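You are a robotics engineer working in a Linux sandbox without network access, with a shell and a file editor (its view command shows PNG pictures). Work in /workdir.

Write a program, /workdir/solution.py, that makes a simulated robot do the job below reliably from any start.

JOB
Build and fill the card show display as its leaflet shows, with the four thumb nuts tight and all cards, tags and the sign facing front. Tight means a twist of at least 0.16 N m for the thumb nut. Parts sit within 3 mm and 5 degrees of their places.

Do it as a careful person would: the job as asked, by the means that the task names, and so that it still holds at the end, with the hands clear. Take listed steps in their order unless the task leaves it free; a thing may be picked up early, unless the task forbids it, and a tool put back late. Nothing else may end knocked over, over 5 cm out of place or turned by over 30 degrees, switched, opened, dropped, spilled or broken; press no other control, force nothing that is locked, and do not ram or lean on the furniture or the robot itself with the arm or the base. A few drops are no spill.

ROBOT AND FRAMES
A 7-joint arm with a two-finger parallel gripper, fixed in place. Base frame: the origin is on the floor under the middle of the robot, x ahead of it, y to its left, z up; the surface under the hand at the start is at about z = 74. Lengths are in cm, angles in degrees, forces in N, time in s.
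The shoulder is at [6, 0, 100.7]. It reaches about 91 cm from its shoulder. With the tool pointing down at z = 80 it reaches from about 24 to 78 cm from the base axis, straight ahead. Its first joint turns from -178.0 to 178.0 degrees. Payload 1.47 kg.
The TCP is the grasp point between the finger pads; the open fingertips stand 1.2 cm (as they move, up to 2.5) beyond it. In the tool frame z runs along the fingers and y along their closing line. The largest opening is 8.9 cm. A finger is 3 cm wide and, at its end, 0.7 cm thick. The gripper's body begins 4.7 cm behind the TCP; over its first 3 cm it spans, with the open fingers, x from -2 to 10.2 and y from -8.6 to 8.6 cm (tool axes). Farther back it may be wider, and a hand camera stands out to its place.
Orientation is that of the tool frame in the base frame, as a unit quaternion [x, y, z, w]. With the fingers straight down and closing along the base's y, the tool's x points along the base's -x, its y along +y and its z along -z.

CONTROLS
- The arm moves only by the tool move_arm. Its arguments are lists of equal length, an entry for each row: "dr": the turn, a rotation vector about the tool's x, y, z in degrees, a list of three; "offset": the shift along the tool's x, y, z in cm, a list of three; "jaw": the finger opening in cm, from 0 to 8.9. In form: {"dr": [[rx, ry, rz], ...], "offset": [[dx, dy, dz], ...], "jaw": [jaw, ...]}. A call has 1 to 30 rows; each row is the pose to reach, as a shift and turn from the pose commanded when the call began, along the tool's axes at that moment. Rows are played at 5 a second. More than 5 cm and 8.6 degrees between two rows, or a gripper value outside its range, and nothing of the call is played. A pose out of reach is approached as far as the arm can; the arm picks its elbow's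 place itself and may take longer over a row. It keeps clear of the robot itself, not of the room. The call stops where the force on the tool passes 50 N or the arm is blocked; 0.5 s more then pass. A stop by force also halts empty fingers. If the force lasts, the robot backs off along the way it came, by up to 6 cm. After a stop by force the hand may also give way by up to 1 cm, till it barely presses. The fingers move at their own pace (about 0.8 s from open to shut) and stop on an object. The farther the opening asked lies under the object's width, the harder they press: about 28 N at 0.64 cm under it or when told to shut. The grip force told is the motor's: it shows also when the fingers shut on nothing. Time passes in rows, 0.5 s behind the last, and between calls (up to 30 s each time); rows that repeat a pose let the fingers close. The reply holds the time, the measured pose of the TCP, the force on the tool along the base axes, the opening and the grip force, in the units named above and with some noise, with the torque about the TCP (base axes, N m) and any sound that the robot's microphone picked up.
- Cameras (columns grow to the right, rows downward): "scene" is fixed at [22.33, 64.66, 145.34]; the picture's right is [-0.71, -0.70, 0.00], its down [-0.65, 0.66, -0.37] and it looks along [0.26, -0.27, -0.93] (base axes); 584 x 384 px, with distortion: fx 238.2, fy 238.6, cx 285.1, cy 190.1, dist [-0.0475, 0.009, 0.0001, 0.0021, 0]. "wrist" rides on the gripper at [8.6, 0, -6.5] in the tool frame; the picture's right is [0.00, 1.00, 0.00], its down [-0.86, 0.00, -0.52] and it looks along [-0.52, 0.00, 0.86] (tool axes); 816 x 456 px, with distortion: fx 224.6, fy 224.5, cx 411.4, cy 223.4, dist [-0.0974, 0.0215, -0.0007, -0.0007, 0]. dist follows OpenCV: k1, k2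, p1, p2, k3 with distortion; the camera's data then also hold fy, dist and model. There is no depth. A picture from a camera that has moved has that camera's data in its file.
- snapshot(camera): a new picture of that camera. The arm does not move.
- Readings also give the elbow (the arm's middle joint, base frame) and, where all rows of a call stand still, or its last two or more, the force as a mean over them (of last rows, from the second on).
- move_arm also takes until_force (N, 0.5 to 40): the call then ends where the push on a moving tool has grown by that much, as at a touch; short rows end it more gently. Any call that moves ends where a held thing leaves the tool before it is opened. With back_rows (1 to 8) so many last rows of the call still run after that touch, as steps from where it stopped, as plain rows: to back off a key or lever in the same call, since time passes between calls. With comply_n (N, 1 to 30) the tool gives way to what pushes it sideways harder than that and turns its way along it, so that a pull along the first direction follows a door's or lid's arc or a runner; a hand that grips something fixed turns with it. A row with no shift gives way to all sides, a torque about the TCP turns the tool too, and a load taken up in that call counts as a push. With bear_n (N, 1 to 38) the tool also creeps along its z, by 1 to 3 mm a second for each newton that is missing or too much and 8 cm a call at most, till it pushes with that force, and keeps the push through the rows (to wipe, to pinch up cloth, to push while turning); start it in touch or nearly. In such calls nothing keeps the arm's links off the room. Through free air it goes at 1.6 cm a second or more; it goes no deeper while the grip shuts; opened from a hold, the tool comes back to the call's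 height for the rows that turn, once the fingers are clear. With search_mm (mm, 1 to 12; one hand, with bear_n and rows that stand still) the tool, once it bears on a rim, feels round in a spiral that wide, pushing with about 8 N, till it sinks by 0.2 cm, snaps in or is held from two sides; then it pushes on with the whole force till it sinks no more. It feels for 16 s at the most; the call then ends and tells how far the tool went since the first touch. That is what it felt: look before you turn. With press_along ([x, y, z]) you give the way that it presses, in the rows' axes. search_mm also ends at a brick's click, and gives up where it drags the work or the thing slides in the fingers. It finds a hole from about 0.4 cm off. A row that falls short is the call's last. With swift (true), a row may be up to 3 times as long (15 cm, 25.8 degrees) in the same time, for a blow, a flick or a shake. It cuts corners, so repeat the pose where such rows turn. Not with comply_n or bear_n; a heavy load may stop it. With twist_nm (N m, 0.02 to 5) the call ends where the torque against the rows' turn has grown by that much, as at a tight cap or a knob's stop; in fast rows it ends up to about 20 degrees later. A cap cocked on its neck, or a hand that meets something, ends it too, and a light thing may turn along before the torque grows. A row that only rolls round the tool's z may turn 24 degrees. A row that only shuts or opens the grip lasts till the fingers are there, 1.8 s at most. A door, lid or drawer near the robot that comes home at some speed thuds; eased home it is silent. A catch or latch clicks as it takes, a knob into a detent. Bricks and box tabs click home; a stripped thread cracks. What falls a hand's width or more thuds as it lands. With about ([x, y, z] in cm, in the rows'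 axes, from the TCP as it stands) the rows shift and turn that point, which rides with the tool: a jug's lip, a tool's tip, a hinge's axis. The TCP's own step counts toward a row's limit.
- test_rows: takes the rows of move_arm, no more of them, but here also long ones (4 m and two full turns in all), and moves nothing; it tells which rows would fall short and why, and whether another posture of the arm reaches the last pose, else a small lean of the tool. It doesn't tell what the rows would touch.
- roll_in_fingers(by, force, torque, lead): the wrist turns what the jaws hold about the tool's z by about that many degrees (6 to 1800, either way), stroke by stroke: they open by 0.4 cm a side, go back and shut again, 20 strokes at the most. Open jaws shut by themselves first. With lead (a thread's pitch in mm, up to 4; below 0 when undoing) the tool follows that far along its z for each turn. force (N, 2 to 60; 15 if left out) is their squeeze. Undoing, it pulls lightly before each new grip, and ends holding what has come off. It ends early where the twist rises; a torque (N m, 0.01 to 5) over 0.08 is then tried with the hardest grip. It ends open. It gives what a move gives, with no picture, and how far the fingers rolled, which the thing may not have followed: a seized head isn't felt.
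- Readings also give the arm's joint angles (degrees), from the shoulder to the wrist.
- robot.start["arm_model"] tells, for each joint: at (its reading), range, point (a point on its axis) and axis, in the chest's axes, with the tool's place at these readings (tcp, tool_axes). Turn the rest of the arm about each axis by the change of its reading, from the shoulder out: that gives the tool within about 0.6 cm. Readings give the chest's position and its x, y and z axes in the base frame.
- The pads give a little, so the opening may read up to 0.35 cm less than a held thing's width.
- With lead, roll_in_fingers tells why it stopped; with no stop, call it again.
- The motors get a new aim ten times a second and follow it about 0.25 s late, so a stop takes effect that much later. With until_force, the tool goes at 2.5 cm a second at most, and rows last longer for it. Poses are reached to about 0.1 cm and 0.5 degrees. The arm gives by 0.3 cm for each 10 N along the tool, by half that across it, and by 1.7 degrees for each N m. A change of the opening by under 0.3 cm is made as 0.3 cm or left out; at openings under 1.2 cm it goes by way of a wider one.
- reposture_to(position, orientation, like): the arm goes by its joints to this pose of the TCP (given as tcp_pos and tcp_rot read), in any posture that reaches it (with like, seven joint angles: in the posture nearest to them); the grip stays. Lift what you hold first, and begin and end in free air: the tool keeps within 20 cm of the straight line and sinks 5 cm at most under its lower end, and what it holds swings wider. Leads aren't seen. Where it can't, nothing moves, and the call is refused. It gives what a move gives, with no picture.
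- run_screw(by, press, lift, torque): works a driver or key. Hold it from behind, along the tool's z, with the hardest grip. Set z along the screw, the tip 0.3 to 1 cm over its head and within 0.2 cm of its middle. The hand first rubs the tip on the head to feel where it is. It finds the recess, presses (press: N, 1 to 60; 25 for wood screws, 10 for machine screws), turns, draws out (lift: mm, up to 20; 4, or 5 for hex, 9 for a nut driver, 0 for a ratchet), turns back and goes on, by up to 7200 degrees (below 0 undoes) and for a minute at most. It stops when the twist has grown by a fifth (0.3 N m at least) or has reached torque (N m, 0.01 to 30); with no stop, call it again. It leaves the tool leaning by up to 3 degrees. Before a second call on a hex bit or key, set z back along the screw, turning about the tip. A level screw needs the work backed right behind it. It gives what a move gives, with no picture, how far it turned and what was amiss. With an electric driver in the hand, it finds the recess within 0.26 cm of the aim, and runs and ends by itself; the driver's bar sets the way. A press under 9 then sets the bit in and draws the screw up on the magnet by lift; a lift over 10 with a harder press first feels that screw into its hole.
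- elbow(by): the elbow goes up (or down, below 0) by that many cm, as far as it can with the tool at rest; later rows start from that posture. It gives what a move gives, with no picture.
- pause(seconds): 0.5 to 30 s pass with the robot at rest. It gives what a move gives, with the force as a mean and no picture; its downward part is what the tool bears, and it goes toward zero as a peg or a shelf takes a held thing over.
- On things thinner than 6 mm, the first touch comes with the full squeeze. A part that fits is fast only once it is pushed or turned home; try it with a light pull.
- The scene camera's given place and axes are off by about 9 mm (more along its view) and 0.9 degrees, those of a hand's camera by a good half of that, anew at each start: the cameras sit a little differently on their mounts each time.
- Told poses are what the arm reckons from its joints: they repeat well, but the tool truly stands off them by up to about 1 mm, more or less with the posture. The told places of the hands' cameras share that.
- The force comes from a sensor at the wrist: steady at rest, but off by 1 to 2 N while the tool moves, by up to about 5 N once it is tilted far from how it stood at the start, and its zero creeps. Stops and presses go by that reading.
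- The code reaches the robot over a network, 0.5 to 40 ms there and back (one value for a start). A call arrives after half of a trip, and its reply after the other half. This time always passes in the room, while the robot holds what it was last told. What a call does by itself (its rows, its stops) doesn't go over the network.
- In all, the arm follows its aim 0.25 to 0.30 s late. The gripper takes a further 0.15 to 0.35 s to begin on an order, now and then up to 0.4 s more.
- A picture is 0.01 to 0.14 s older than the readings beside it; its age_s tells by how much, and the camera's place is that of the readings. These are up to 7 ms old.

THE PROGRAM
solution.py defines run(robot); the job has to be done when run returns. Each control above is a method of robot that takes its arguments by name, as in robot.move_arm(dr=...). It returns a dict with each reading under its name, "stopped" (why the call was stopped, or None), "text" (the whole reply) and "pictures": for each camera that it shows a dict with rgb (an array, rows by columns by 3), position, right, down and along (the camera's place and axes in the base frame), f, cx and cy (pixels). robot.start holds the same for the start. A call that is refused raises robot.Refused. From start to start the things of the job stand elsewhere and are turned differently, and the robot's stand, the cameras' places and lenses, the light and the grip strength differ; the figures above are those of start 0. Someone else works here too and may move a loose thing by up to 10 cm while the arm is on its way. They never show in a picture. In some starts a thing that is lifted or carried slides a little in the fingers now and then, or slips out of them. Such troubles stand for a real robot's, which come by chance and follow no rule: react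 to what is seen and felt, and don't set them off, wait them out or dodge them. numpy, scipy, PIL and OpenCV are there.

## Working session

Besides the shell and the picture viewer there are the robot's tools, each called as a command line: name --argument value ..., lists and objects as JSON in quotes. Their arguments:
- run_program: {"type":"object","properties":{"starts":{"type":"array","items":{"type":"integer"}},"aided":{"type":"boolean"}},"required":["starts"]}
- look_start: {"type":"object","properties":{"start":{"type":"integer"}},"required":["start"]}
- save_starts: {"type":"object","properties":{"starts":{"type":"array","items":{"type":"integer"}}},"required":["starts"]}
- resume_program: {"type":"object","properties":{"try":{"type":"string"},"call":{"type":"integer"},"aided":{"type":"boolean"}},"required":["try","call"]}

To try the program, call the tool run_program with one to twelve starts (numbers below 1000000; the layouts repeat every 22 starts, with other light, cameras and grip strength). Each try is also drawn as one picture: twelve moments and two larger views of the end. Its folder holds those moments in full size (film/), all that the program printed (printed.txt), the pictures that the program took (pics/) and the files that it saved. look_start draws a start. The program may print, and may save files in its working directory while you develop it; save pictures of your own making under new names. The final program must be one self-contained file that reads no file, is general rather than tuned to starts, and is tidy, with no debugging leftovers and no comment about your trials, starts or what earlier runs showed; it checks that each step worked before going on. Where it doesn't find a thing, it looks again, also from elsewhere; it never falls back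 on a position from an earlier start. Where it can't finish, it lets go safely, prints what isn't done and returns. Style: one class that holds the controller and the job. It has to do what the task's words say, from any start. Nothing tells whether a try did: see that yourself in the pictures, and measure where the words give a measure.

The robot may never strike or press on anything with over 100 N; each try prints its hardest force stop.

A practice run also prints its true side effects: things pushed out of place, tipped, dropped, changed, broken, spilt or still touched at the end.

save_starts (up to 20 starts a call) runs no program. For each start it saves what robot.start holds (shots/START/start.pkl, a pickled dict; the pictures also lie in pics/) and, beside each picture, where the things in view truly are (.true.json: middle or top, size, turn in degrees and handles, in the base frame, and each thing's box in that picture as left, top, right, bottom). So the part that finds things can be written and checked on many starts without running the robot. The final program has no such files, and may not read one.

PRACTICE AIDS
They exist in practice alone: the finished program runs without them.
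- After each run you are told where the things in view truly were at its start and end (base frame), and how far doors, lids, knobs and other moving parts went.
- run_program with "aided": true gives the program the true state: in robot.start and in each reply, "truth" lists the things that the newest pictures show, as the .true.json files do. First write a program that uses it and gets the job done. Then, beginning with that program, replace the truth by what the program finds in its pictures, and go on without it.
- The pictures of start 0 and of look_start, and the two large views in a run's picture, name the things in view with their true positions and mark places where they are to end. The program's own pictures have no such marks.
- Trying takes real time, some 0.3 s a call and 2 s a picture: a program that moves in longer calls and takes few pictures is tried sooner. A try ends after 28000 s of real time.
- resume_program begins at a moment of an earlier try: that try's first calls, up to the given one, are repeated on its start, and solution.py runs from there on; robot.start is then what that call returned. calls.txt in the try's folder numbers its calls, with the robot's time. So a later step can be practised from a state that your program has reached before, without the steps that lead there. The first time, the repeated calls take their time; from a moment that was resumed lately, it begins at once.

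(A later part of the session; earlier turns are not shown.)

```bash
cd /workdir; ls src dev; wc -l src/*; cat dev/build.sh; cat src/10_head.py
```

```text
dev:
ba.py
base.py
baseline_026.py
build.sh
cam.py
cl.sh
debug.py
delta0.npy
drops.py
e1.py
ed.py
exp.py
f1.py
g1.py
g2.py
g3.py
g4.py
g5.py
g6.py
h2.py
h3.py
h4.py
h5.py
hov.pkl
hov.py
l2.py
leaf.py
lg.sh
lv.sh
m1.py
m2.py
m3.py
m4.py
main.py
meas.py
mont.py
off.py
overview.py
overview.txt
overview2.py
plan.py
r1.py
r2.py
r3.py
r4.py
rs.sh
s1.py
s2.py
s3.py
st1.py
st2.py
sum.sh
t.py
t1.py
t10.py
t2.py
t3.py
t4.py
t5.py
t6.py
t7.py
t8.py
t9.py
tl.py
x1.py
x2.py

src:
10_head.py
20_shapes.py
30_motion.py
40_vision.py
50_find.py
55_lost.py
60_hand.py
65_detour.py
70_job.py
90_run.py
   179 src/10_head.py
   211 src/20_shapes.py
   238 src/30_motion.py
   235 src/40_vision.py
   244 src/50_find.py
   214 src/55_lost.py
   453 src/60_hand.py
   215 src/65_detour.py
   124 src/70_job.py
     4 src/90_run.py
  2117 total
#!/bin/bash
# usage: build.sh [extra dev file]
cd /workdir; cat src/*.py > dev/main.py
if [ -n "$1" ]; then cat dev/main.py dev/debug.py "$@" > solution.py; else grep -v '^ *self\.log(' dev/main.py > solution.py; fi
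python3 -c "import ast;ast.parse(open('solution.py').read())"
"""Builds and fills the card show display as its leaflet shows.

Lengths are in cm, angles in degrees, poses are 4 x 4 matrices. Every part is a small model of
edges and boxes. Its origin is the middle of its foot, x runs along it, z is up, and its front
faces -y. The models are fitted to pictures of the hand camera, both where the parts stand and
while they are held, so each part is aimed at its seat from what one picture shows of the two.
"""
import contextlib
import itertools
from types import SimpleNamespace

import cv2
import numpy as np
from numpy.linalg import inv, norm
from scipy import fft
from scipy.optimize import linear_sum_assignment
from scipy.spatial.transform import Rotation

X, Y, Z = np.eye(3)

OPEN = 8.9
TABLE = 74.0
SURVEY_HEIGHT = 110.0
ARM_SPAN = 64.0
ARM_FOLD = 24.0
STEEP = 35.0
TRAY_TOP = 0.9
LEAFLET_LEAN = 28.5
PLINTH_TOP = 2.2
RIM_ASIDE = {"side": 0.8, "nut": 0.55, "card": 0.7, "tag": 0.7, "sign": 0.7}
NUT_START = 0.5
NUT_TWIST = 0.22
FLAT = ("card", "tag", "sign")
PLAY = 0.12
GOOD_LEAN = {"card": 1.15, "tag": 2.6, "sign": 1.7}
LEAN_LIMIT = {"card": 2.1, "tag": 3.8, "sign": 3.2}
RESTING_LEAN = {"card": 0.1, "tag": 1.1, "sign": 1.1}
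GRIP_HEIGHT = {"tag": 1.7, "sign": 1.5}
ENTRY = {"side": 1.4, "rail": 3.2, "nut": 1.0, "card": 1.6, "tag": 1.0, "sign": 1.0}
TAPS = sorted(itertools.product(0.12 * np.arange(5, -6, -1), (0.0, 0.1, -0.1, 0.2, -0.2)),
              key=lambda tap: np.hypot(tap[0] / 0.15, tap[1] / 0.1))
EDGE_TAPS = [(0.0, 0.12 * step) for step in sorted(range(-4, 5), key=abs)]
HOME = {"rail": 1.0, "nut": NUT_START + 0.25}
LYING = {"nut": (0.0, 48.0, 90.0, 180.0), "rail": (0.0, 90.0, -90.0, 180.0)}
GRIP_AXES = {"side": (0, 1), "rail": (1,), "nut": (0,), "card": (0, 1), "tag": (0, 1, 2), "sign": (1, 2)}
CORES = {"nut": ((-1.25, -0.5, 0.5), (1.25, 0.5, 1.5)), "side": ((1.5, -0.6, 3.6), (4.5, 0.6, 7.6))}
PRINT = {"tag": ((0.35, 0.85), (0.0, 0.0)), "sign": ((0.48, 0.88), (0.0, 0.0)),
         "card": ((0.05, 0.95), (0.66, 0.8))}
HOLDER_DEPTH = {"side": 1.2, "card": 1.6, "tag": 1.2, "sign": 1.2}

SIZES = {
    "plinth": (30.0, 20.0, 2.2), "side": (9.0, 1.2, 7.6), "rail": (28.4, 2.8, 2.2),
    "nut": (2.5, 2.5, 1.5), "card": (8.0, 0.6, 13.6), "tag": (3.4, 0.3, 4.2),
    "sign": (11.0, 0.3, 3.0),
}
FINGER_EDGES = (
    ((1.4, 0.25, -0.03), (1.4, 0.85, -0.03), (0, 0, 1)),
    ((-1.1, 0.0, -0.15), (1.0, 0.0, -0.17), (0, -1, 0)),
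    ((-1.42, 0.0, -0.4), (-1.42, 0.0, -3.4), (0, -1, 0)),
    ((1.4, 0.84, -0.2), (1.4, 0.84, -1.5), (0, 1, 0)),
    ((1.4, 0.94, -2.0), (1.4, 0.95, -3.8), (0, 1, 0)),
)
STATIONS = ("plinth", "card tray", "kit tray")
STUDS = ((-3.0, 3.6), (3.0, 7.6))
STUD_LENGTH = 3.2
STUD_SPAN = 12.8
HOLDERS = {
    "card": [(-6.2, -11.5 + 4.6 * i) for i in range(6)], "tag": [(5.8, -11.5 + 6.0 * i) for i in range(3)],
    "sign": [(5.6, 8.5)], "side": [(-2.0, -7.0), (-2.0, 7.0)],
}
COLOURS = {
    "red card": (135, 48, 43), "blue card": (37, 47, 85), "yellow card": (149, 127, 29),
    "green card": (49, 102, 55), "purple card": (85, 55, 115), "orange card": (128, 73, 35),
    "teal tag": (65, 115, 95), "pink tag": (183, 115, 125), "white tag": (178, 168, 152),
    "sign": (178, 165, 124), "side": (42, 38, 32), "rail": (138, 120, 82), "nut": (141, 112, 48),
}

# The leaflet's steps: the part, its kind, what carries it, and its x and y there.
STEPS = (
    ("left side", "side", "plinth", -STUD_SPAN, 4.2),
    ("right side", "side", "plinth", STUD_SPAN, 4.2),
    ("lower rail", "rail", "plinth", 0.0, 1.2),
    ("lower left nut", "nut", "lower rail", -STUD_SPAN, 0.0),
    ("lower right nut", "nut", "lower rail", STUD_SPAN, 0.0),
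    ("upper rail", "rail", "plinth", 0.0, 7.2),
    ("upper left nut", "nut", "upper rail", -STUD_SPAN, 0.0),
    ("upper right nut", "nut", "upper rail", STUD_SPAN, 0.0),
    ("white tag", "tag", "plinth", 0.0, -4.5),
    ("pink tag", "tag", "lower rail", 0.0, 0.0),
    ("teal tag", "tag", "upper rail", 0.0, 0.0),
    ("sign", "sign", "plinth", 0.0, -8.2),
    ("blue card", "card", "plinth", 6.5, -4.5),
    ("red card", "card", "plinth", -6.5, -4.5),
    ("green card", "card", "lower rail", 6.5, 0.0),
    ("yellow card", "card", "lower rail", -6.5, 0.0),
    ("orange card", "card", "upper rail", 6.5, 0.0),
    ("purple card", "card", "upper rail", -6.5, 0.0),
)


class DisplayBuilder:
    """The controller and the job. A step that can't go on raises RuntimeError."""

    def __init__(self, robot):
        self.robot = robot
        self.now = robot.start
        self.jaw = OPEN
        self.table = TABLE
        self.shapes = self.make_shapes()
        self.things = []
        self.named = {}
        self.held = None
        self.lost = None
        self.grip = None
        self.width = 0.0
        self.detour = None
        self.unreached = []
        self.disturbed = False
        self.mount_error = np.eye(4)
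        self.dice = np.random.default_rng(1)
        self.read_arm(robot.start)
        self.aim = self.tool()
        self.view = self.make_view(robot.start["pictures"]["wrist"])
        self.mount = inv(self.tool()) @ self.view.told

    # ------------------------------------------------------------------ poses

    @staticmethod
    def pose(x=0.0, y=0.0, z=0.0, yaw=0.0, pitch=0.0, roll=0.0):
        matrix = np.eye(4)
        matrix[:3, :3] = Rotation.from_euler("ZYX", [yaw, pitch, roll], degrees=True).as_matrix()
        matrix[:3, 3] = x, y, z
        return matrix

    @staticmethod
    def twists(steps):
        """Poses for rows of a shift and a rotation vector."""
        steps = np.asarray(steps, float)
        matrices = np.tile(np.eye(4), steps.shape[:-1] + (1, 1))
        matrices[..., :3, :3] = Rotation.from_rotvec(steps[..., 3:], degrees=True).as_matrix()
        matrices[..., :3, 3] = steps[..., :3]
        return matrices

    @staticmethod
    def between(start, goal):
        """The shift and the rotation vector from one pose to another, in the first one's axes."""
        step = inv(start) @ goal
        return np.r_[step[:3, 3], Rotation.from_matrix(step[:3, :3]).as_rotvec(degrees=True)]

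    @staticmethod
    def carry(pose, points):
        return points @ pose[:3, :3].T + pose[:3, 3]

    @staticmethod
    def shifted(pose, shift):
        moved = pose.copy()
        moved[:3, 3] += shift
        return moved

    @staticmethod
    def wrap(angle):
        return (angle + 180.0) % 360.0 - 180.0

    @staticmethod
    def yaw_of(pose):
        return np.degrees(np.arctan2(pose[1, 0], pose[0, 0]))

    def hand(self, point, heading, tilt=0.0):
        """A tool pose that points down, the camera facing heading; tilt lifts the camera."""
        return self.pose(*point, heading, tilt) @ self.pose(pitch=180.0)

    @staticmethod
    def lean(tool):
        return np.degrees(np.arccos(np.clip(-tool[..., 2, 2], -1.0, 1.0)))

    @staticmethod
    def heading_of(tool):
        return np.degrees(np.arctan2(-tool[0, 1], tool[1, 1]))
```

```bash
cd /workdir; cat src/70_job.py
```

```text
    # ------------------------------------------------------------------ the job

    def take_as_placed(self, part, step):
        self.named[step[0]], part.name, part.carrier, part.pose = part, step[0], self.named[step[2]], self.seat(step)
        part.loose = part.kind in FLAT + ("nut",)

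    def place(self, step):
        part, kind = self.held, step[1]
        seat = self.hover(lambda: self.seat(step), self.named[step[2]], ENTRY[kind])
        if kind == "nut":
            self.start_nut(seat)
        elif kind != "rail":
            self.slot_in(seat, ENTRY[kind])
        elif not self.tap_in(seat, ENTRY[kind], TAPS[:25], HOME[kind]):
            raise RuntimeError("it doesn't go onto its studs")
        self.take_as_placed(part, step)
        if kind in FLAT:
            foot = self.between(part.pose, self.tool() @ self.grip)[1]
            part.pose = part.pose @ self.pose(y=np.clip(0.0, foot - PLAY / 2, foot + PLAY / 2))
        self.release(part, self.width)

    def fetch(self, step):
        """Picks a step's part up, for its seat or else for a detour."""
        name, kind = step[:2]
        if np.abs(self.now["joint angles"])[[2, 4]].max() > 60.0:
            self.unwind(self.bearing(self.tool()))
        seats = [] if kind == "nut" else self.twins(kind, self.seat(step))
        parts = [t for t in self.things if t.kind == kind and t.name in (None, name)]
        if not parts:
            self.lost = self.add_thing(self.new_thing(kind, self.named["kit tray"].pose))
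            return
        plinth = self.named["plinth"].pose
        in_the_way = [t for t in parts if (np.abs(self.between(plinth, t.pose)[:2]) < (15.0, 10.0)).all()]
        part = min(in_the_way or parts, key=lambda t: self.best_grasp(t, seats)[0])
        grasp, self.detour = self.best_grasp(part, seats)[1], None
        if kind == "rail" and part.pose[2, 2] < 0.7:
            grasp, self.detour = self.plan_tipping(part)
        elif grasp is None:
            plan = self.plan_detour(part, seats)
            if plan is None:
                return self.make_room(part)
            start, grasp, self.detour = plan
            if start.tool is not None:
                return self.drag(part, start)
            part.pose = start.pose
        self.pick(part, grasp)

    def attempt(self, step):
        """Takes a step on from wherever it stands."""
        for _ in range(20):
            if self.lost is not None:
                self.find_lost(step)
            elif step[0] in self.named:
                part = self.named[step[0]]
                if part.kind == "nut" and part.loose:
                    self.tighten(part)
                return self.inspect(part)
            elif self.held is None:
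                self.fetch(step)
            elif self.detour is None:
                self.place(step)
            else:
                self.put(self.detour)
        raise RuntimeError("it doesn't come to stand right")

    def back_off(self):
        """Frees the hand after something went wrong."""
        if self.held is not None:
            return self.draw_out(4.0)
        if self.lost is None:
            self.set_jaw(min(OPEN, self.opening() + 1.2 * (self.jaw == 0.0)))
        self.move(self.within_reach(self.shifted(self.tool(), 4.0 * Z)), 1.0)

    def do(self, step):
        self.log("STEP", step[0])
        for tries in range(10):
            try:
                if tries:
                    self.back_off()
                return self.attempt(step)
            except RuntimeError as trouble:
                self.log("RETRY", trouble, self.trouble())
                reason = trouble
        raise RuntimeError(f"at the {step[0]}, {reason}")

    def look_over(self):
        """Checks the cards, the tags and the sign again, till a round finds nothing to set right."""
        for _ in range(4):
            self.disturbed = False
            for step in reversed(STEPS):
                if step[1] in FLAT:
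                    self.do(step)
            if not self.disturbed:
                return

    def let_go(self):
        """Sets down what the hand holds: on the handiest rest, or else right where it is."""
        part = self.held
        grasp = SimpleNamespace(pose=inv(self.grip), width=self.width, opening=min(OPEN, self.width + 1.0))
        rests = sorted(self.rests(part), key=lambda rest: self.detour_strain(part, rest.tray.pose @ rest.pose, grasp))
        for rest in rests[:2]:
            with contextlib.suppress(RuntimeError):
                if self.held is not None:
                    self.put(rest)
        if self.held is not None:
            self.slide((self.table - self.aim[2, 3]) * Z, 0.3, until_force=3.0)
            self.drop_hold()

    def run(self):
        """Takes the leaflet's steps, looks the filled display over and stands clear."""
        try:
            self.explore()
            for step in STEPS:
                self.do(step)
            self.look_over()
        except RuntimeError as trouble:
            print(f"Stopped: {trouble}.")
        undone = [name for name, *_ in STEPS if name not in self.named or self.named[name].loose]
        print(f"Not done: {', '.join(undone)}." if undone else "The display is built and filled.")
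        with contextlib.suppress(RuntimeError):
            if self.held is not None:
                self.let_go()
        with contextlib.suppress(RuntimeError):
            self.unwind(25.0)
```

```bash
cd /workdir; cat src/60_hand.py
```

```text
    # ------------------------------------------------------------------ grasps

    def grasps(self, kind):
        """The usual ways to hold a part: the tool's pose in its frame, its width, the opening before."""
        length, thickness, height = SIZES[kind]
        tip, ways = self.fingertip(thickness), []
        if kind == "nut":
            ways = [(4.0 * abs(x), self.hand((0.0, 0.0, 0.25 + tip), heading) @ self.pose(x))
                    for heading in range(0, 360, 15) for x in (0.0, 0.7, -0.7)]
        for heading, sign in ((0.0, 1.0), (180.0, -1.0)) * (kind != "nut"):
            if kind == "side":
                ways += [(abs(lean) / 5.0, self.hand((2.7, 0.0, 5.9), heading, sign * lean) @ self.pose(z=1.5 - tip))
                         for lean in (0, 10, -10, 20, -20)]
            elif kind == "rail":
                ways += [(abs(x) + 4.0 * (z > 1.0), self.hand((x, 0.0, z + tip), heading))
                         for x in (0.0, 1.5, -1.5, 3.0, -3.0) for z in (0.45, 1.4)]
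            elif kind == "card":
                for lean in (0, 10, -10, 20, -20, 30, -30, 45, -45, 60, -60, 75, -75):
                    pads = self.hand((2.5 * np.sin(np.radians(lean)), 0.0, height - 1.6 - abs(lean) / 75.0),
                                     heading, sign * lean)
                    if sign * lean <= 10:
                        ways.append((abs(lean) / 6.0, pads @ self.pose(z=1.5 - tip)))
            else:
                for lean in (0, 10, -10, 20, -20, 30, -30):
                    low = GRIP_HEIGHT[kind] + 1.5 * abs(np.sin(np.radians(lean)))
                    ways.append((abs(lean) / 4.0, self.hand((0.0, 0.0, low), heading, sign * lean)
                                 @ self.pose(z=-tip)))
        spares = ((0.0, 2.8), (2.0, 1.6)) if kind == "card" else ((0.0, 1.6), (2.0, 0.8))
        return [SimpleNamespace(cost=cost + extra, pose=pose, width=thickness, opening=max(1.8, thickness + spare))
                for cost, pose in ways for extra, spare in spares]

    def strain(self, tool, part, opening, width=None):
        """How awkward it is to take or leave a part at a tool pose; infinite if it can't be."""
        stretch = max(self.stretch(self.shifted(tool, 2.5 * Z)), self.stretch(tool @ self.pose(z=-4.0)))
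        if stretch > ARM_SPAN - 0.3 or tool[2, 2] > -0.2 or abs(tool[2, 1]) > (0.9 if part.kind == "rail" else 0.7):
            return np.inf
        shut = self.clearance([tool], width or SIZES[part.kind][1], but=[part])[0]
        gaps = self.clearance([tool, self.shifted(tool, 0.9 * Z)], opening, but=[part])
        angles = self.posture(tool) if min(shut, gaps[0]) >= 0.1 else None
        if angles is None or angles[5] < 5.0 or abs(angles[4]) > 130.0:
            return np.inf
        roll = max(abs(angles[6]), abs(angles[6] + self.wrap(self.wrist_roll(tool) - angles[6])))
        if roll > 165.0 and self.lean(tool) > STEEP:
            return np.inf
        failed = sum(norm(self.between(other, tool) / np.repeat([15.0, 20.0], 3)) < 1.0 for other in self.unreached)
        return (6.0 * max(0.0, 1.0 - gaps[1]) + max(0.0, roll - 145.0) / 15.0 + roll / 200.0 + 30.0 * failed
                + max(0.0, angles[3] - 140.0) / 4.0 + max(0.0, 20.0 - angles[5]) / 2.0
                + 0.7 * max(0.0, stretch - ARM_SPAN + 3.0))

    def seat_strain(self, tool, part):
        """The strain of leaving a part; a nut's strokes should swing the camera past the robot."""
        strain = self.strain(tool, part, self.release_opening(part))
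        return strain + (abs(self.wrist_roll(tool) + 90.0) / 10.0 if part.kind == "nut" else 0.0)

    def best_grasp(self, part, seats, start=None):
        """The cost of the cheapest usual grasp that takes a part to one of seats, and that grasp."""
        start = part.pose if start is None else start
        best = np.inf, None
        for grasp in sorted(self.grasps(part.kind), key=lambda grasp: grasp.cost):
            cost = grasp.cost
            if cost < best[0]:
                cost += self.strain(start @ grasp.pose, part, grasp.opening)
            if cost < best[0] and seats:
                cost += min(self.seat_strain(seat @ grasp.pose, part) for seat in seats)
            if cost < best[0]:
                best = cost, grasp
        return best

    @staticmethod
    def release_opening(part):
        return max(1.8, SIZES[part.kind][1] + 1.0)

    # ------------------------------------------------------------------ seats

    def stud(self, side, level):
        x, z = STUDS[level == "upper"]
        return self.carry(self.named[side + " side"].pose, np.array([x, 0.0, z]))

    def seat(self, step):
        """The pose in which a step's part ends, from where its carriers are now."""
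        name, kind, carrier, x, y = step
        base = self.named[carrier].pose
        if kind == "side":
            return base @ self.pose(x, y, PLINTH_TOP - ENTRY[kind], 90.0)
        if kind == "rail":
            left, right = (self.stud(side, name.split()[0]) for side in ("left", "right"))
            return self.pose(*(left + right) / 2, np.degrees(np.arctan2(*(right - left)[1::-1])))
        if kind == "nut":
            level, side, _ = name.split()
            return self.pose(*self.stud(side, level) + SIZES["rail"][2] * Z)
        return base @ self.pose(x, y, PLINTH_TOP - ENTRY[kind])

    def twins(self, kind, pose):
        """The poses that are as good as this one."""
        count = {"rail": 2, "nut": 24}.get(kind, 1)
        return [pose @ self.pose(yaw=360.0 * i / count) for i in range(count)]

    # ------------------------------------------------------------------ taking and setting down

    def update(self, thing, views, rough=False):
        """Refits a standing thing, with all it carries; tells whether it is where it was."""
        probe = self.probe(thing)
        support = self.refit(probe, views, rough)
        moved = self.between(thing.pose, probe.pose)
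        self.log("  update", thing.name or thing.kind, support, self.support(probe, views, True), moved)
        if (support < (0.35 if thing.kind == "nut" else 0.5) or norm(moved[:2]) > 0.9
                or self.support(probe, views, crosswise=True) < 0.35):
            return False
        self.relocate(thing, probe.pose)
        return True

    def watch(self, view):
        """Refits the held part in the fingers, where it may have slid or swung."""
        probe, tips = self.probe(self.held), view.tool @ self.pose(z=self.fingertip(self.width) - 0.3)
        probe.pose = view.tool @ self.grip
        self.sweep(probe, [view], (0.4, 0, 1.0, 0, 10.0, 0), (5, 1, 11, 1, 21, 1), tips, 1.5)
        support = self.fit(probe, [view], (0.1, 0.05, 0.2, 0.2, 1.0, 0.2), tips)
        self.log("  watch", support, self.support(probe, [view], True), self.between(view.tool @ self.grip, probe.pose), self.chk())
        if support > 0.5:
            self.grip = inv(view.tool) @ probe.pose

    def held_by_faces(self):
        return self.width == SIZES[self.held.kind][1]

    def station_of(self, thing):
        return thing if thing.carrier is None else self.station_of(thing.carrier)

    def behind(self, part, grasp):
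        """How far a part reaches back from the TCP in a grasp."""
        return -self.carry(inv(grasp.pose), part.shape.edges[:, :3])[:, 2].min()

    def approach(self, part, grasp):
        """Brings the open hand over a part and makes sure of its place."""
        self.log("pick", part.name, grasp.pose[:3, 3], -(part.pose @ grasp.pose)[2, :3], grasp.width, grasp.opening)
        self.jaw = grasp.opening
        back = self.behind(part, grasp) + 5.5 + STUD_LENGTH * (part.kind == "side")
        self.travel(self.within_reach(part.pose @ grasp.pose @ self.pose(z=-back)))
        view = self.look()
        if part.carrier is None and not self.update(part, [view], rough=part.pose[2, 2] > 0.7):
            self.lost = part
            raise RuntimeError("it isn't where it was")
        if part.carrier is not None and not self.align(self.station_of(part), [view]):
            self.search(self.station_of(part))
            raise RuntimeError("its tray isn't where it was")

    def feel_ground(self, goal, grasp):
        """The goal, at the height where the shut fingertips just clear what the part lies on."""
        if not self.slide(-1.2 * Z, 0.05, until_force=2.5):
            return goal
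        growth = (self.fingertip(grasp.width) - self.fingertip(grasp.opening)) * -goal[2, 2]
        self.log("  ground", self.tool()[2, 3] + growth + 0.05 - goal[2, 3], *self.fm())
        return self.shifted(goal, (self.tool()[2, 3] + growth + 0.05 - goal[2, 3]) * Z)

    def pick(self, part, grasp):
        self.approach(part, grasp)
        goal = part.pose @ grasp.pose
        thin = part.carrier is None and self.clearance([self.shifted(goal, -0.15 * Z)], grasp.width, but=[part])[0] < 0.0
        self.travel(goal @ self.pose(z=-self.behind(part, grasp) - 3.3))
        missed = self.move(self.shifted(goal, 0.5 * thin * Z), 0.4, until_force=6.0)
        if not missed:
            goal = self.feel_ground(goal, grasp) if thin else goal
            self.home_in(goal)
            self.set_jaw(0.0)
            self.log("  gripped", self.opening(), *self.fm(), self.between(goal, self.tool()), np.array(self.now["joint angles"]))
            missed = not 0.9 * grasp.width - 0.08 < self.opening() < grasp.width + 0.15
        if missed:
            self.set_jaw(grasp.opening)
            self.move(self.within_reach(self.aim @ self.pose(z=-4.0)), 1.0)
            self.lost = part
            raise RuntimeError("the fingers missed it")
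        slip = self.between(self.tool(), goal) * [1.0, 0.0, 1.0, 0.0, 1.0, 0.0]
        self.held, self.grip, self.width, part.carrier = part, self.twists(slip) @ inv(grasp.pose), grasp.width, None
        self.draw_out(HOLDER_DEPTH.get(part.kind, 0.5) + 0.8)
        self.log("  lifted", self.opening(), *self.fm(), self.chk())

    def draw_out(self, height):
        """Lifts the held part straight up. Where it binds the hand gives way, and at last lets go."""
        top = self.aim[2, 3] + height
        for _ in range(4):
            if not self.slide((top - self.aim[2, 3]) * Z, 0.2, comply_n=2.0, until_force=4.0):
                return
            self.log("  binds", top - self.aim[2, 3], *self.fm())
            self.rows(np.zeros((5, 6)), comply_n=2.0)
        self.drop_hold()
        raise RuntimeError("it is stuck")

    def drop_hold(self):
        """Lets the held part go where it is; how it comes to lie is then to be seen."""
        part, self.held.pose = self.held, self.tool() @ self.grip
        self.release(part, self.width)
        self.travel(self.vantage(self.carry(part.pose, self.weight_point(part)), 26.0))
        self.lost = part

    def above(self, seat, height, x=0.0, y=0.0):
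        """The tool's pose that holds the part over a seat, x along it and y across it."""
        across = seat[:3, 1]
        return self.shifted(seat, x * np.cross(across, Z) + y * across + height * Z) @ inv(self.grip)

    def height_over(self, seat):
        return (self.tool() @ self.grip - seat)[2, 3]

    def hover(self, seat, carrier, entry):
        """Brings the held part over seat(), as seen from there; gives that seat."""
        part, station = self.held, self.station_of(carrier)
        twin = min(self.twins(part.kind, np.eye(4)),
                   key=lambda twin: self.seat_strain(seat() @ twin @ inv(self.grip), part))
        for _ in range(3):
            self.travel(self.within_reach(self.above(seat() @ twin, entry + 8.0)))
            if self.align(station, [self.look()]):
                break
            self.search(station)
        else:
            raise RuntimeError(f"the {station.name} isn't where it is seen")
        self.travel(self.above(seat() @ twin, entry + (2.5 if part.kind in HOLDER_DEPTH else 1.8)))
        view = self.look()
        self.log("  held", self.chk())
        if part.kind == "rail" or not self.held_by_faces():
            self.watch(view)
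        self.align(station, [view], 0.15)
        if carrier.kind == "rail":
            self.update(carrier, [view])
        return seat() @ twin

    def corners(self, part):
        length, _, height = SIZES[part.kind]
        return np.array([(x, 0.0, z) for x in (-length / 2, length / 2) for z in (0.0, height)])

    @staticmethod
    def weight_point(part):
        return np.array([0.8, 0.0, 2.9]) if part.kind == "side" else SIZES[part.kind][2] / 2 * Z

    def touch_rim(self, seat, rim, pitch, gap):
        """Touches down beside the slot with the held part pitched; gives its supposed pose then."""
        pose = seat @ self.pose(pitch=pitch)
        lowest = self.carry(pose, self.corners(self.held))[:, 2].min()
        if self.move(self.above(pose, rim + gap - lowest, y=RIM_ASIDE[self.held.kind]), 1.0, until_force=6.0):
            raise RuntimeError("it met something")
        if not self.slide(-(gap + 0.8 + abs(pitch) / 5.0) * Z, 0.08, until_force=3.0):
            raise RuntimeError("the slot's rim isn't felt")
        touch = self.tool() @ self.grip
        self.slide((0.5 + abs(pitch) / 5.0) * Z, 0.5)
        return touch

    def feel_foot(self, seat, entry, gap, thorough):
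        """Feels how far the held part has slid and swung in the fingers, by its foot's corners."""
        corners, pitches = self.corners(self.held), np.arange(-6.0, 6.1, 0.25)
        rim = self.carry(seat, corners)[:, 2].min() + entry
        weight = self.weight_point(self.held)
        swings = [self.pose(*weight, pitch=pitch) @ self.pose(*-weight) for pitch in pitches]
        for _ in range(5):
            touches, pitch = [self.touch_rim(seat, rim, 0.0, gap)], 0.0
            slid = self.carry(touches[0], corners)[:, 2].min() - rim
            self.log("  rim", slid, self.chk())
            if self.held.kind != "nut" and self.held_by_faces() and (thorough or slid > 0.12):
                touches += [self.touch_rim(seat, rim + slid, pitch, 0.7) for pitch in (6.0, -6.0)]
                lowest = np.array([[self.carry(touch @ swing, corners)[:, 2].min() for touch in touches]
                                   for swing in swings])
                best = np.argmin(lowest.std(1) + 0.002 * np.abs(pitches))
                self.grip, slid, pitch = self.grip @ swings[best], lowest[best].mean() - rim, pitches[best]
                self.log("  swung", pitch, lowest[best] - rim)
            self.grip = inv(self.tool()) @ self.shifted(self.tool() @ self.grip, -slid * Z)
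            self.log("  felt", self.chk())
            if abs(pitch) < 3.0:
                return
            gap, thorough = 1.0, True

    def tap_in(self, seat, entry, taps, home):
        """Taps the held part round its seat till it goes in, and pushes it down to home."""
        jams = 0
        for x, y in taps:
            self.home_in(self.above(seat, entry + 0.35, x, y), 0.07, 0.25 if self.held.kind == "rail" else 0.35)
            self.slide(-0.9 * Z, 0.05, until_force=4.5)
            self.log("  tap", np.array([x, y]), self.height_over(seat) - entry)
            if self.height_over(seat) < entry - 0.13:
                self.slide(-(self.height_over(seat) + 0.5) * Z, 0.1, until_force=6.5, comply_n=2.0)
                self.log("  home", self.between(seat, self.tool() @ self.grip), *self.fm())
                if self.height_over(seat) < home:
                    return True
            depth = entry - self.height_over(seat)
            self.draw_out(max(0.3, depth + 0.35))
            jams += depth > 0.4
            if jams == 2 or depth < -0.2:
                break
        return False

    def slot_in(self, seat, entry):
        """Stands the held side, card, tag or sign in its slot."""
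        rounds = [TAPS[:9], TAPS[:25], TAPS[:25], TAPS] if self.held_by_faces() else [EDGE_TAPS]
        for attempt, taps in enumerate(rounds):
            self.feel_foot(seat, entry, 2.5, attempt > 0)
            if self.tap_in(seat, entry, taps, 0.25):
                return
            self.draw_out(2.2)
        raise RuntimeError("it doesn't go into its slot")

    def start_nut(self, seat):
        """Sets the held nut on the first turn of its stud."""
        self.feel_foot(seat, ENTRY["nut"], 1.5, False)
        if not self.tap_in(seat, ENTRY["nut"], TAPS[:9], HOME["nut"]):
            self.home_in(self.above(seat, ENTRY["nut"] + 0.3))
            self.rows(np.zeros((3, 6)), bear_n=8.0, search_mm=4.0)
            self.log("  search", self.between(seat, self.tool() @ self.grip))
            if self.height_over(seat) > HOME["nut"]:
                raise RuntimeError("it doesn't go onto its stud")

    def tighten(self, nut):
        """Rolls a started nut down its stud, and makes sure that it takes the twist."""
        self.jaw = SIZES["nut"][1] + 1.2
        goal = min((self.hand(nut.pose[:3, 3] + (0.85 + self.fingertip(2.4)) * Z, heading)
                    for heading in range(0, 360, 15)), key=lambda tool: self.seat_strain(tool, nut))
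        self.travel(self.shifted(goal, 3.5 * Z))
        if self.move(goal, 0.5, until_force=6.0):
            raise RuntimeError("the fingers met something")
        self.home_in(goal)
        for _ in range(6):
            reply = self.call("roll_in_fingers", by=1800.0, force=15.0, torque=NUT_TWIST, lead=1.0)
            self.log("  roll", reply["text"].split("]]")[-1].split("\n"), self.between(nut.pose, self.tool()))
            if reply["stopped"]:
                self.set_jaw(0.0)
                nut.loose = not self.move(self.aim @ self.pose(yaw=12.0), twist_nm=0.18)
                self.log("  tight", not nut.loose, *self.fm())
                self.set_jaw(SIZES["nut"][1] + 1.0)
                if not nut.loose:
                    return self.release(nut, SIZES["nut"][1])
        raise RuntimeError("it doesn't get tight")

    def release(self, part, width):
        """Opens a little first, so that the fingers steady the part, and draws the hand back."""
        self.held = None
        if part.kind in HOLDER_DEPTH:
            self.set_jaw(width + 0.3)
            self.call("pause", seconds=0.5)
        self.set_jaw(np.clip(width + 1.0, 1.8, OPEN))
        self.move(self.within_reach(self.aim @ self.pose(z=-7.0 if part.kind == "side" else -4.0)), 1.0)

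    # ------------------------------------------------------------------ standing parts steady

    @staticmethod
    def sway(part, lean, height):
        """How far back a flat part is at some height when it leans on its slot's rim."""
        return np.sign(lean) * PLAY / 2 + (height - ENTRY[part.kind]) * np.tan(np.radians(lean))

    def nudge(self, part, tool, lean):
        """The tool's pose, shifted across a flat part so that one finger pushes it to this lean."""
        _, thickness, height = SIZES[part.kind]
        local, opening, way = inv(part.pose) @ tool, self.release_opening(part), np.sign(lean)
        pad = self.carry(local, np.array([
            (x, -way * np.sign(local[1, 1]) * opening / 2, self.fingertip(opening) - back)
            for x in (-1.4, 1.4) for back in np.linspace(0.1, 3.0, 30)]))
        pad = pad[pad[:, 2] < height]
        gaps = way * (self.sway(part, lean, pad[:, 2]) - pad[:, 1]) - thickness / 2
        return self.shifted(tool, way * gaps.min() * part.pose[:3, 1])

    def straddle(self, part):
        """A free tool pose with the fingertips on both sides of a flat part's top, or None."""
        opening, height = self.release_opening(part), SIZES[part.kind][2]
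        options = []
        for heading, roll, tilt in itertools.product((0.0, 180.0), (0, 15, 25, 32, 40, -15, -25, -32, -40),
                                                     (0, 10, -10, 20, -20)):
            tips = self.pose(roll=roll) @ self.hand((0.0, 0.0, 0.0), heading, tilt)
            tips[2, 3] = height - 0.65 - opening / 2 * abs(tips[2, 1]) + 1.3 * abs(tips[2, 0])
            options.append((abs(roll) / 4.0 + abs(tilt) / 4.0,
                            part.pose @ tips @ self.pose(z=-self.fingertip(opening))))
        best = np.inf, None
        for cost, tool in sorted(options, key=lambda option: option[0]):
            if cost < best[0]:
                cost += self.strain(tool, part, opening)
            if cost < best[0]:
                way = [self.nudge(part, tool, lean) for lean in self.leans(part)] + [tool @ self.pose(z=-3.0)]
                if self.clearance(way, opening, but=[part]).min() > 0.25:
                    best = cost, tool
        return best[1]

    @staticmethod
    def full_lean(part):
        return np.degrees(PLAY / ENTRY[part.kind])

    def leans(self, part):
        return -0.75 * self.full_lean(part), RESTING_LEAN[part.kind]

    def steady(self, part, tool, top, trim):
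        """Leaves a flat part, whose top stands off by top, resting lightly on its slot's back rim.

        Bolt upright it only balances on its thin foot, and the least jolt would tip it as far as
        the slot lets it. A push to the front levers its foot to the back; then it is pushed back,
        farther by trim.
        """
        tool = (self.nudge(part, tool, 0.01) + self.nudge(part, tool, -0.01)) / 2
        start = self.shifted(tool, top * part.pose[:3, 1])
        self.jaw, self.disturbed = self.release_opening(part), True
        self.travel(self.within_reach(start @ self.pose(z=-3.0)))
        if self.move(start, 0.5, until_force=4.0):
            raise RuntimeError("the fingers met something")
        for lean in self.leans(part):
            goal = self.shifted(self.nudge(part, tool, lean), (lean > 0.0) * trim * part.pose[:3, 1])
            self.move(goal, 0.15, until_force=4.0)
            self.log("  nudge", lean, self.between(goal, self.tool())[:3], self.chk(part))
        self.move(self.shifted(tool, self.sway(part, lean, SIZES[part.kind][2]) * part.pose[:3, 1]), 0.3)
        self.move(self.within_reach(self.aim @ self.pose(z=-4.0)), 1.0)

    def stance(self, part, views):
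        """How far back the top of a part in its seat stands off, or None if it isn't seen there."""
        self.align(self.station_of(part), views, 0.3)
        pivot, found = part.pose @ self.pose(z=ENTRY[part.kind] / 2), []
        for lean in np.linspace(-1.0, 1.0, 13) if part.kind in FLAT else [0.0]:
            probe = self.probe(part)
            probe.pose = pivot @ self.pose(roll=lean * self.full_lean(part)) @ inv(pivot) @ part.pose
            if part.kind not in FLAT:
                self.sweep(probe, views, (0, 0, 0.3, 0, 0, 0), (1, 1, 5, 1, 1, 1))
            support = self.fit(probe, views, (0.1, 0.05, 0.15, 0.1 + 0.9 * (part.kind in FLAT), 0.3, 0.5), pivot)
            found.append((support, self.between(part.pose, probe.pose @ self.pose(z=SIZES[part.kind][2]))[1]))
        support, top = max(found)
        self.log("  stance", part.name, support, top, self.chk(part))
        return top if support > 0.5 else None

    def over(self, part):
        """A free tool pose just above a part, with the camera in line with it, or None."""
        tools = [part.pose @ self.hand((0.0, 0.0, part.shape.boxes[:, 1, 2].max() + height), heading)
                 for heading in (0.0, 180.0) for height in (5.5, 7.5)]
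        tools = [tool for tool in map(self.within_reach, tools)
                 if self.clearance([tool], self.jaw)[0] > 1.2 and self.stretch(tool) > ARM_FOLD]
        return min(tools, default=None, key=lambda tool: self.strain(tool, part, self.jaw) + tool[2, 3] / 2.0
                   + norm(self.between(self.aim, tool)[3:]) / 60.0)

    def examine(self, part):
        """The stance of a part in its seat. From above alone, a thin top's two edges look alike."""
        tool, views, top = self.over(part), [], None
        if tool is not None:
            self.travel(tool)
            views.append(self.look())
        if views and part.kind not in ("side", "tag", "sign"):
            top = self.stance(part, views)
        if top is None:
            top = self.stance(part, views + self.sights(part, 3 - len(views)))
        if top is None:
            self.lost = self.named.pop(part.name)
            raise RuntimeError("it isn't seen in its place")
        return top

    def inspect(self, part):
        """Makes sure that a part sits in its seat, and sets it right; one that still leans stays loose."""
        top, trim = self.examine(part), 0.0
        if part.kind not in FLAT:
            return
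        for lean in [GOOD_LEAN[part.kind]] * 4 + [LEAN_LIMIT[part.kind]] * 5:
            limit = self.sway(part, lean, SIZES[part.kind][2])
            tool = self.straddle(part) if part.loose or abs(top) > limit else None
            if tool is None:
                break
            self.steady(part, tool, top, trim)
            top, part.loose = self.examine(part), False
            trim = np.clip(trim - 0.04 * np.sign(top), -0.15, 0.15)
        part.loose = abs(top) > self.sway(part, LEAN_LIMIT[part.kind], SIZES[part.kind][2])
```

```bash
cd /workdir; cat src/30_motion.py
```

```text
    # ------------------------------------------------------------------ the arm

    def read_arm(self, start):
        model, chest = start["arm_model"], np.eye(4)
        chest[:3, :3], chest[:3, 3] = np.transpose(start["chest axes"]), start["chest position"]
        self.rest_angles = np.array(model["at"], float)
        self.joint_points = self.carry(chest, np.array(model["point"], float))
        self.joint_axes = np.array(model["axis"], float) @ chest[:3, :3].T
        self.joint_axes /= norm(self.joint_axes, axis=1)[:, None]
        tool = self.pose(*model["tcp"])
        tool[:3, :3] = Rotation.from_matrix(np.transpose(model["tool_axes"])).as_matrix()
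        self.rest_tool = chest @ tool
        self.shoulder = self.joint_points[1]
        wrist = self.carry(inv(self.rest_tool), self.joint_points[5])
        self.wrist_back, self.wrist_aside = -wrist[2], norm(wrist[:2])

    def forward(self, angles):
        """The tool's pose at these joint angles, and its change per radian of each joint."""
        turns = Rotation.from_rotvec(self.joint_axes * (angles - self.rest_angles)[:, None],
                                     degrees=True).as_matrix()
        chain, points, axes = np.eye(4), [], []
        for turn, point, axis in zip(turns, self.joint_points, self.joint_axes):
            points.append(self.carry(chain, point))
            axes.append(chain[:3, :3] @ axis)
            link = np.eye(4)
            link[:3, :3], link[:3, 3] = turn, point - turn @ point
            chain = chain @ link
        tool, axes = chain @ self.rest_tool, np.array(axes)
        return tool, np.vstack([np.cross(axes, tool[:3, 3] - np.array(points)).T, 30.0 * axes.T])

    def posture(self, tool):
        """Joint angles for a tool pose with the elbow up, or None."""
        if self.stretch(tool) > ARM_SPAN:
            return None
        angles = np.array([self.bearing(tool), 12.0, 0.0, 105.0, 0.0, 80.0, self.wrist_roll(tool)])
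        ease = np.array([1.0, 1.0, 0.05, 1.0, 1.0, 1.0, 1.0])
        for _ in range(60):
            reached, slopes = self.forward(angles)
            turn = Rotation.from_matrix(tool[:3, :3] @ reached[:3, :3].T).as_rotvec()
            miss = np.r_[tool[:3, 3] - reached[:3, 3], 30.0 * turn]
            if norm(miss) < 0.05:
                return self.wrap(angles)
            slopes = slopes * ease
            step = np.degrees(ease * (slopes.T @ np.linalg.solve(slopes @ slopes.T + np.eye(6), miss)))
            angles = angles + step * min(1.0, 15.0 / np.abs(step).max())
            angles[3] = np.clip(angles[3], 30.0, 175.0)
        return None

    def stretch(self, tool):
        """How far the wrist is from the shoulder at a tool pose."""
        x, y, z = (self.shoulder - tool[:3, 3]) @ tool[:3, :3]
        return np.hypot(np.hypot(x, y) - self.wrist_aside, z + self.wrist_back)

    def bearing(self, pose):
        x, y = pose[:2, 3] - self.shoulder[:2]
        return np.degrees(np.arctan2(y, x))

    def distance(self, pose):
        return norm(pose[:2, 3] - self.shoulder[:2])

    def around(self, bearing, distance, height):
        angle = np.radians(bearing)
        return np.r_[self.shoulder[:2] + distance * np.array([np.cos(angle), np.sin(angle)]), height]

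    def wrist_roll(self, tool):
        """About what the last joint reads at a tool pose; it is 0 with the camera facing in."""
        return self.wrap(self.bearing(tool) - self.heading_of(tool) - 180.0)

    def within_reach(self, tool, span=ARM_SPAN - 0.5):
        """The pose, drawn in toward the robot as far as the arm needs."""
        inward = -(self.around(self.bearing(tool), 1.0, 0.0) - self.around(0.0, 0.0, 0.0))
        while self.stretch(tool) > span and self.distance(tool) > 25.0:
            tool = self.shifted(tool, 0.25 * inward)
        return tool

    # ------------------------------------------------------------------ motion

    def tool(self):
        pose = self.pose(*self.now["tcp_pos"])
        pose[:3, :3] = Rotation.from_quat(self.now["tcp_rot"]).as_matrix()
        return pose

    def opening(self):
        return self.now["gripper_width"]

    def call(self, control, **arguments):
        try:
            reply = getattr(self.robot, control)(**arguments)
        except self.robot.Refused as refusal:
            raise RuntimeError(f"{control} was refused: {refusal}") from refusal
        if "tcp_pos" in reply:
            self.now = reply
        if control not in ("move_arm", "pause", "snapshot"):
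            self.aim = self.tool()
        return reply

    def rows(self, steps, **options):
        """Plays rows of a shift and a turn; tells whether something stopped them.

        The joints stick a little, so the commanded pose (aim) is reckoned from the rows and only
        drawn part of the way toward each reading.
        """
        steps = np.asarray(steps, float)
        reply = self.call("move_arm", offset=steps[:, :3].tolist(), dr=steps[:, 3:].tolist(),
                          jaw=[float(self.jaw)] * len(steps), **options)
        self.aim = self.aim @ self.twists(steps[-1])
        lag = self.between(self.aim, self.tool())
        lost = reply["stopped"] or norm(lag[:3]) > 0.25 or norm(lag[3:]) > 1.0
        self.aim = self.aim @ self.twists(lag * (1.0 if lost else 0.35))
        if self.held is not None and (self.opening() < self.width / 2 or "left the tool" in (reply["stopped"] or "")):
            self.held.pose, self.lost, self.held = self.tool() @ self.grip, self.held, None
            raise RuntimeError("it slipped out of the fingers")
        return bool(reply["stopped"])

    def follow(self, way, **options):
        """Moves through closely spaced poses; tells whether something stopped the arm."""
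        way = list(way) + [way[-1]]
        while way:
            start, steps = self.aim, []
            while way and len(steps) < 30:
                step = self.between(start, way[0])
                last = steps[-1] if steps else np.zeros(6)
                if steps and norm(step[3:]) > 150.0:
                    break
                excess = max(norm((step - last)[:3]) / 4.5, norm((step - last)[3:]) / 8.2)
                if excess > 1.0:
                    step = last + (step - last) / np.ceil(excess)
                else:
                    way.pop(0)
                steps.append(step)
            if self.rows(steps, **options):
                return True
            if way and norm(self.between(self.tool(), start @ self.twists(steps[-1]))[:3]) > 5.0:
                return True
        return False

    def straight(self, start, goal, pace=2.0):
        step = self.between(start, goal)
        count = int(np.ceil(max(norm(step[:3]) / pace, norm(step[3:]) / 6.0, 1.0)))
        return list(start @ self.twists(np.outer(np.arange(1, count + 1) / count, step)))

    def move(self, goal, pace=2.0, **options):
        return self.follow(self.straight(self.aim, goal, pace), **options)

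    def home_in(self, goal, shift=0.07, turn=0.35):
        """Moves a short way through free air, till the tool reads close to its goal."""
        for _ in range(4):
            miss = self.between(self.tool(), goal)
            if norm(miss[:3]) < shift and norm(miss[3:]) < turn:
                return
            if self.move(goal, until_force=7.0):
                raise RuntimeError("the hand met something")
        if norm(self.between(self.tool(), goal)[:3]) > 0.4:
            self.unreached.append(goal)
            raise RuntimeError("the arm doesn't reach its goal")

    def slide(self, shift, pace, **options):
        return self.move(self.shifted(self.aim, shift), pace, **options)

    def set_jaw(self, opening):
        self.jaw = opening
        self.rows(np.zeros((2, 6)))

    def load(self):
        return None if self.held is None else (self.held.shape.boxes, self.grip)

    def arc(self, start, goal, turn):
        """Poses round the robot from start to goal while the heading changes by turn.

        A hand that leans steeply is put upright for the turn.
        """
        if max(self.lean(start), self.lean(goal)) > STEEP and abs(turn) > 30.0:
            first, last = (self.hand(p[:3, 3], self.heading_of(p)) for p in (start, goal))
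            return self.straight(start, first) + self.arc(first, last, turn) + self.straight(last, goal)
        ends = np.array([[self.bearing(p), self.distance(p), p[2, 3]] for p in (start, goal)])
        heading = self.heading_of(start)
        lean = self.pose(yaw=-heading) @ self.shifted(start, -start[:3, 3])
        last_lean = self.pose(yaw=-heading - turn) @ self.shifted(goal, -goal[:3, 3])
        tip = self.between(lean, last_lean)
        length = norm((ends[1] - ends[0]) * [np.radians(ends[:, 1].max()), 1.0, 1.0])
        count = int(np.ceil(max(length / 3.0, (abs(turn) + norm(tip)) / 7.0, 1.0)))
        return [self.pose(*self.around(*(ends[0] + part * (ends[1] - ends[0]))), heading + part * turn)
                @ lean @ self.twists(part * tip) for part in np.arange(1, count + 1) / count]

    def route(self, goal):
        """The simplest way to goal that keeps the hand and its load clear of the known things."""
        start, angles = self.aim, self.posture(goal)
        if angles is None:
            raise RuntimeError("a place is out of reach")
        rolls = [joint + self.wrap(self.wrist_roll(tool) - joint)
                 for tool, joint in ((start, self.now["joint angles"][6]), (goal, angles[6]))]
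        turn = self.bearing(goal) - self.bearing(start) - (rolls[1] - rolls[0])
        opening = max(self.jaw, self.opening())
        end_gaps = self.clearance([start, goal], opening, self.load())
        options = itertools.product((0.0, 4.0, 9.0, 14.0, 20.0, 26.0), *[(0.0, 7.0, -7.0, 14.0, -14.0)] * 2)
        best = None
        for rise, *asides in sorted(options, key=lambda o: o[0] + 1.5 * (abs(o[1]) + abs(o[2]))):
            height = max(start[2, 3], goal[2, 3]) + rise
            if height > 122.0 and rise:
                continue
            first, last = [self.shifted(tool, aside * self.pose(yaw=self.heading_of(tool))[:3, 0])
                           for tool, aside in zip((start, goal), asides)]
            stops = [start, first] + [self.shifted(p, (height - p[2, 3]) * Z) for p in (first, last)]
            stops = [start] + [self.within_reach(p, ARM_SPAN) for p in stops[1:] + [last]] + [goal]
            way = []
            for leg, (a, b) in enumerate(zip(stops, stops[1:])):
                if leg == 2:
                    way += self.arc(a, b, turn)
                elif norm(a - b) > 0.01:
                    way += self.straight(a, b, 2.5) + [b] * (leg < 2)
            way = [self.within_reach(p, ARM_SPAN) for p in way]
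            points = np.array([p[:3, 3] for p in way])
            wanted = np.minimum.reduce([np.full(len(way), 2.0)] + [
                gap - 0.15 + 0.1 * norm(points - tool[:3, 3], axis=1)
                for gap, tool in zip(end_gaps, (start, goal))])
            gaps = self.clearance(way, opening, self.load())
            lack = (wanted - gaps).max()
            if lack <= 0.0:
                return way
            if gaps.min() > min(0.5, end_gaps.min() - 0.15) and (best is None or lack < best[0]):
                best = lack, way
        if best is None:
            raise RuntimeError("no free way to the next place")
        return best[1]

    def travel(self, goal):
        if self.follow(self.route(goal)):
            raise RuntimeError("the arm was stopped on its way")
        self.home_in(goal, 0.25, 1.0)

    def unwind(self, bearing):
        """Puts the arm in its plain elbow-up posture, high above the table."""
        start = self.tool()
        self.move(self.within_reach(self.shifted(start, max(0.0, SURVEY_HEIGHT - start[2, 3]) * Z)), 3.0)
        goal = self.hand(self.around(bearing, 50.0, SURVEY_HEIGHT), bearing + 180.0, 20.0)
        self.call("reposture_to", position=goal[:3, 3].tolist(), like=self.posture(goal).tolist(),
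                  orientation=Rotation.from_matrix(goal[:3, :3]).as_quat().tolist())
```

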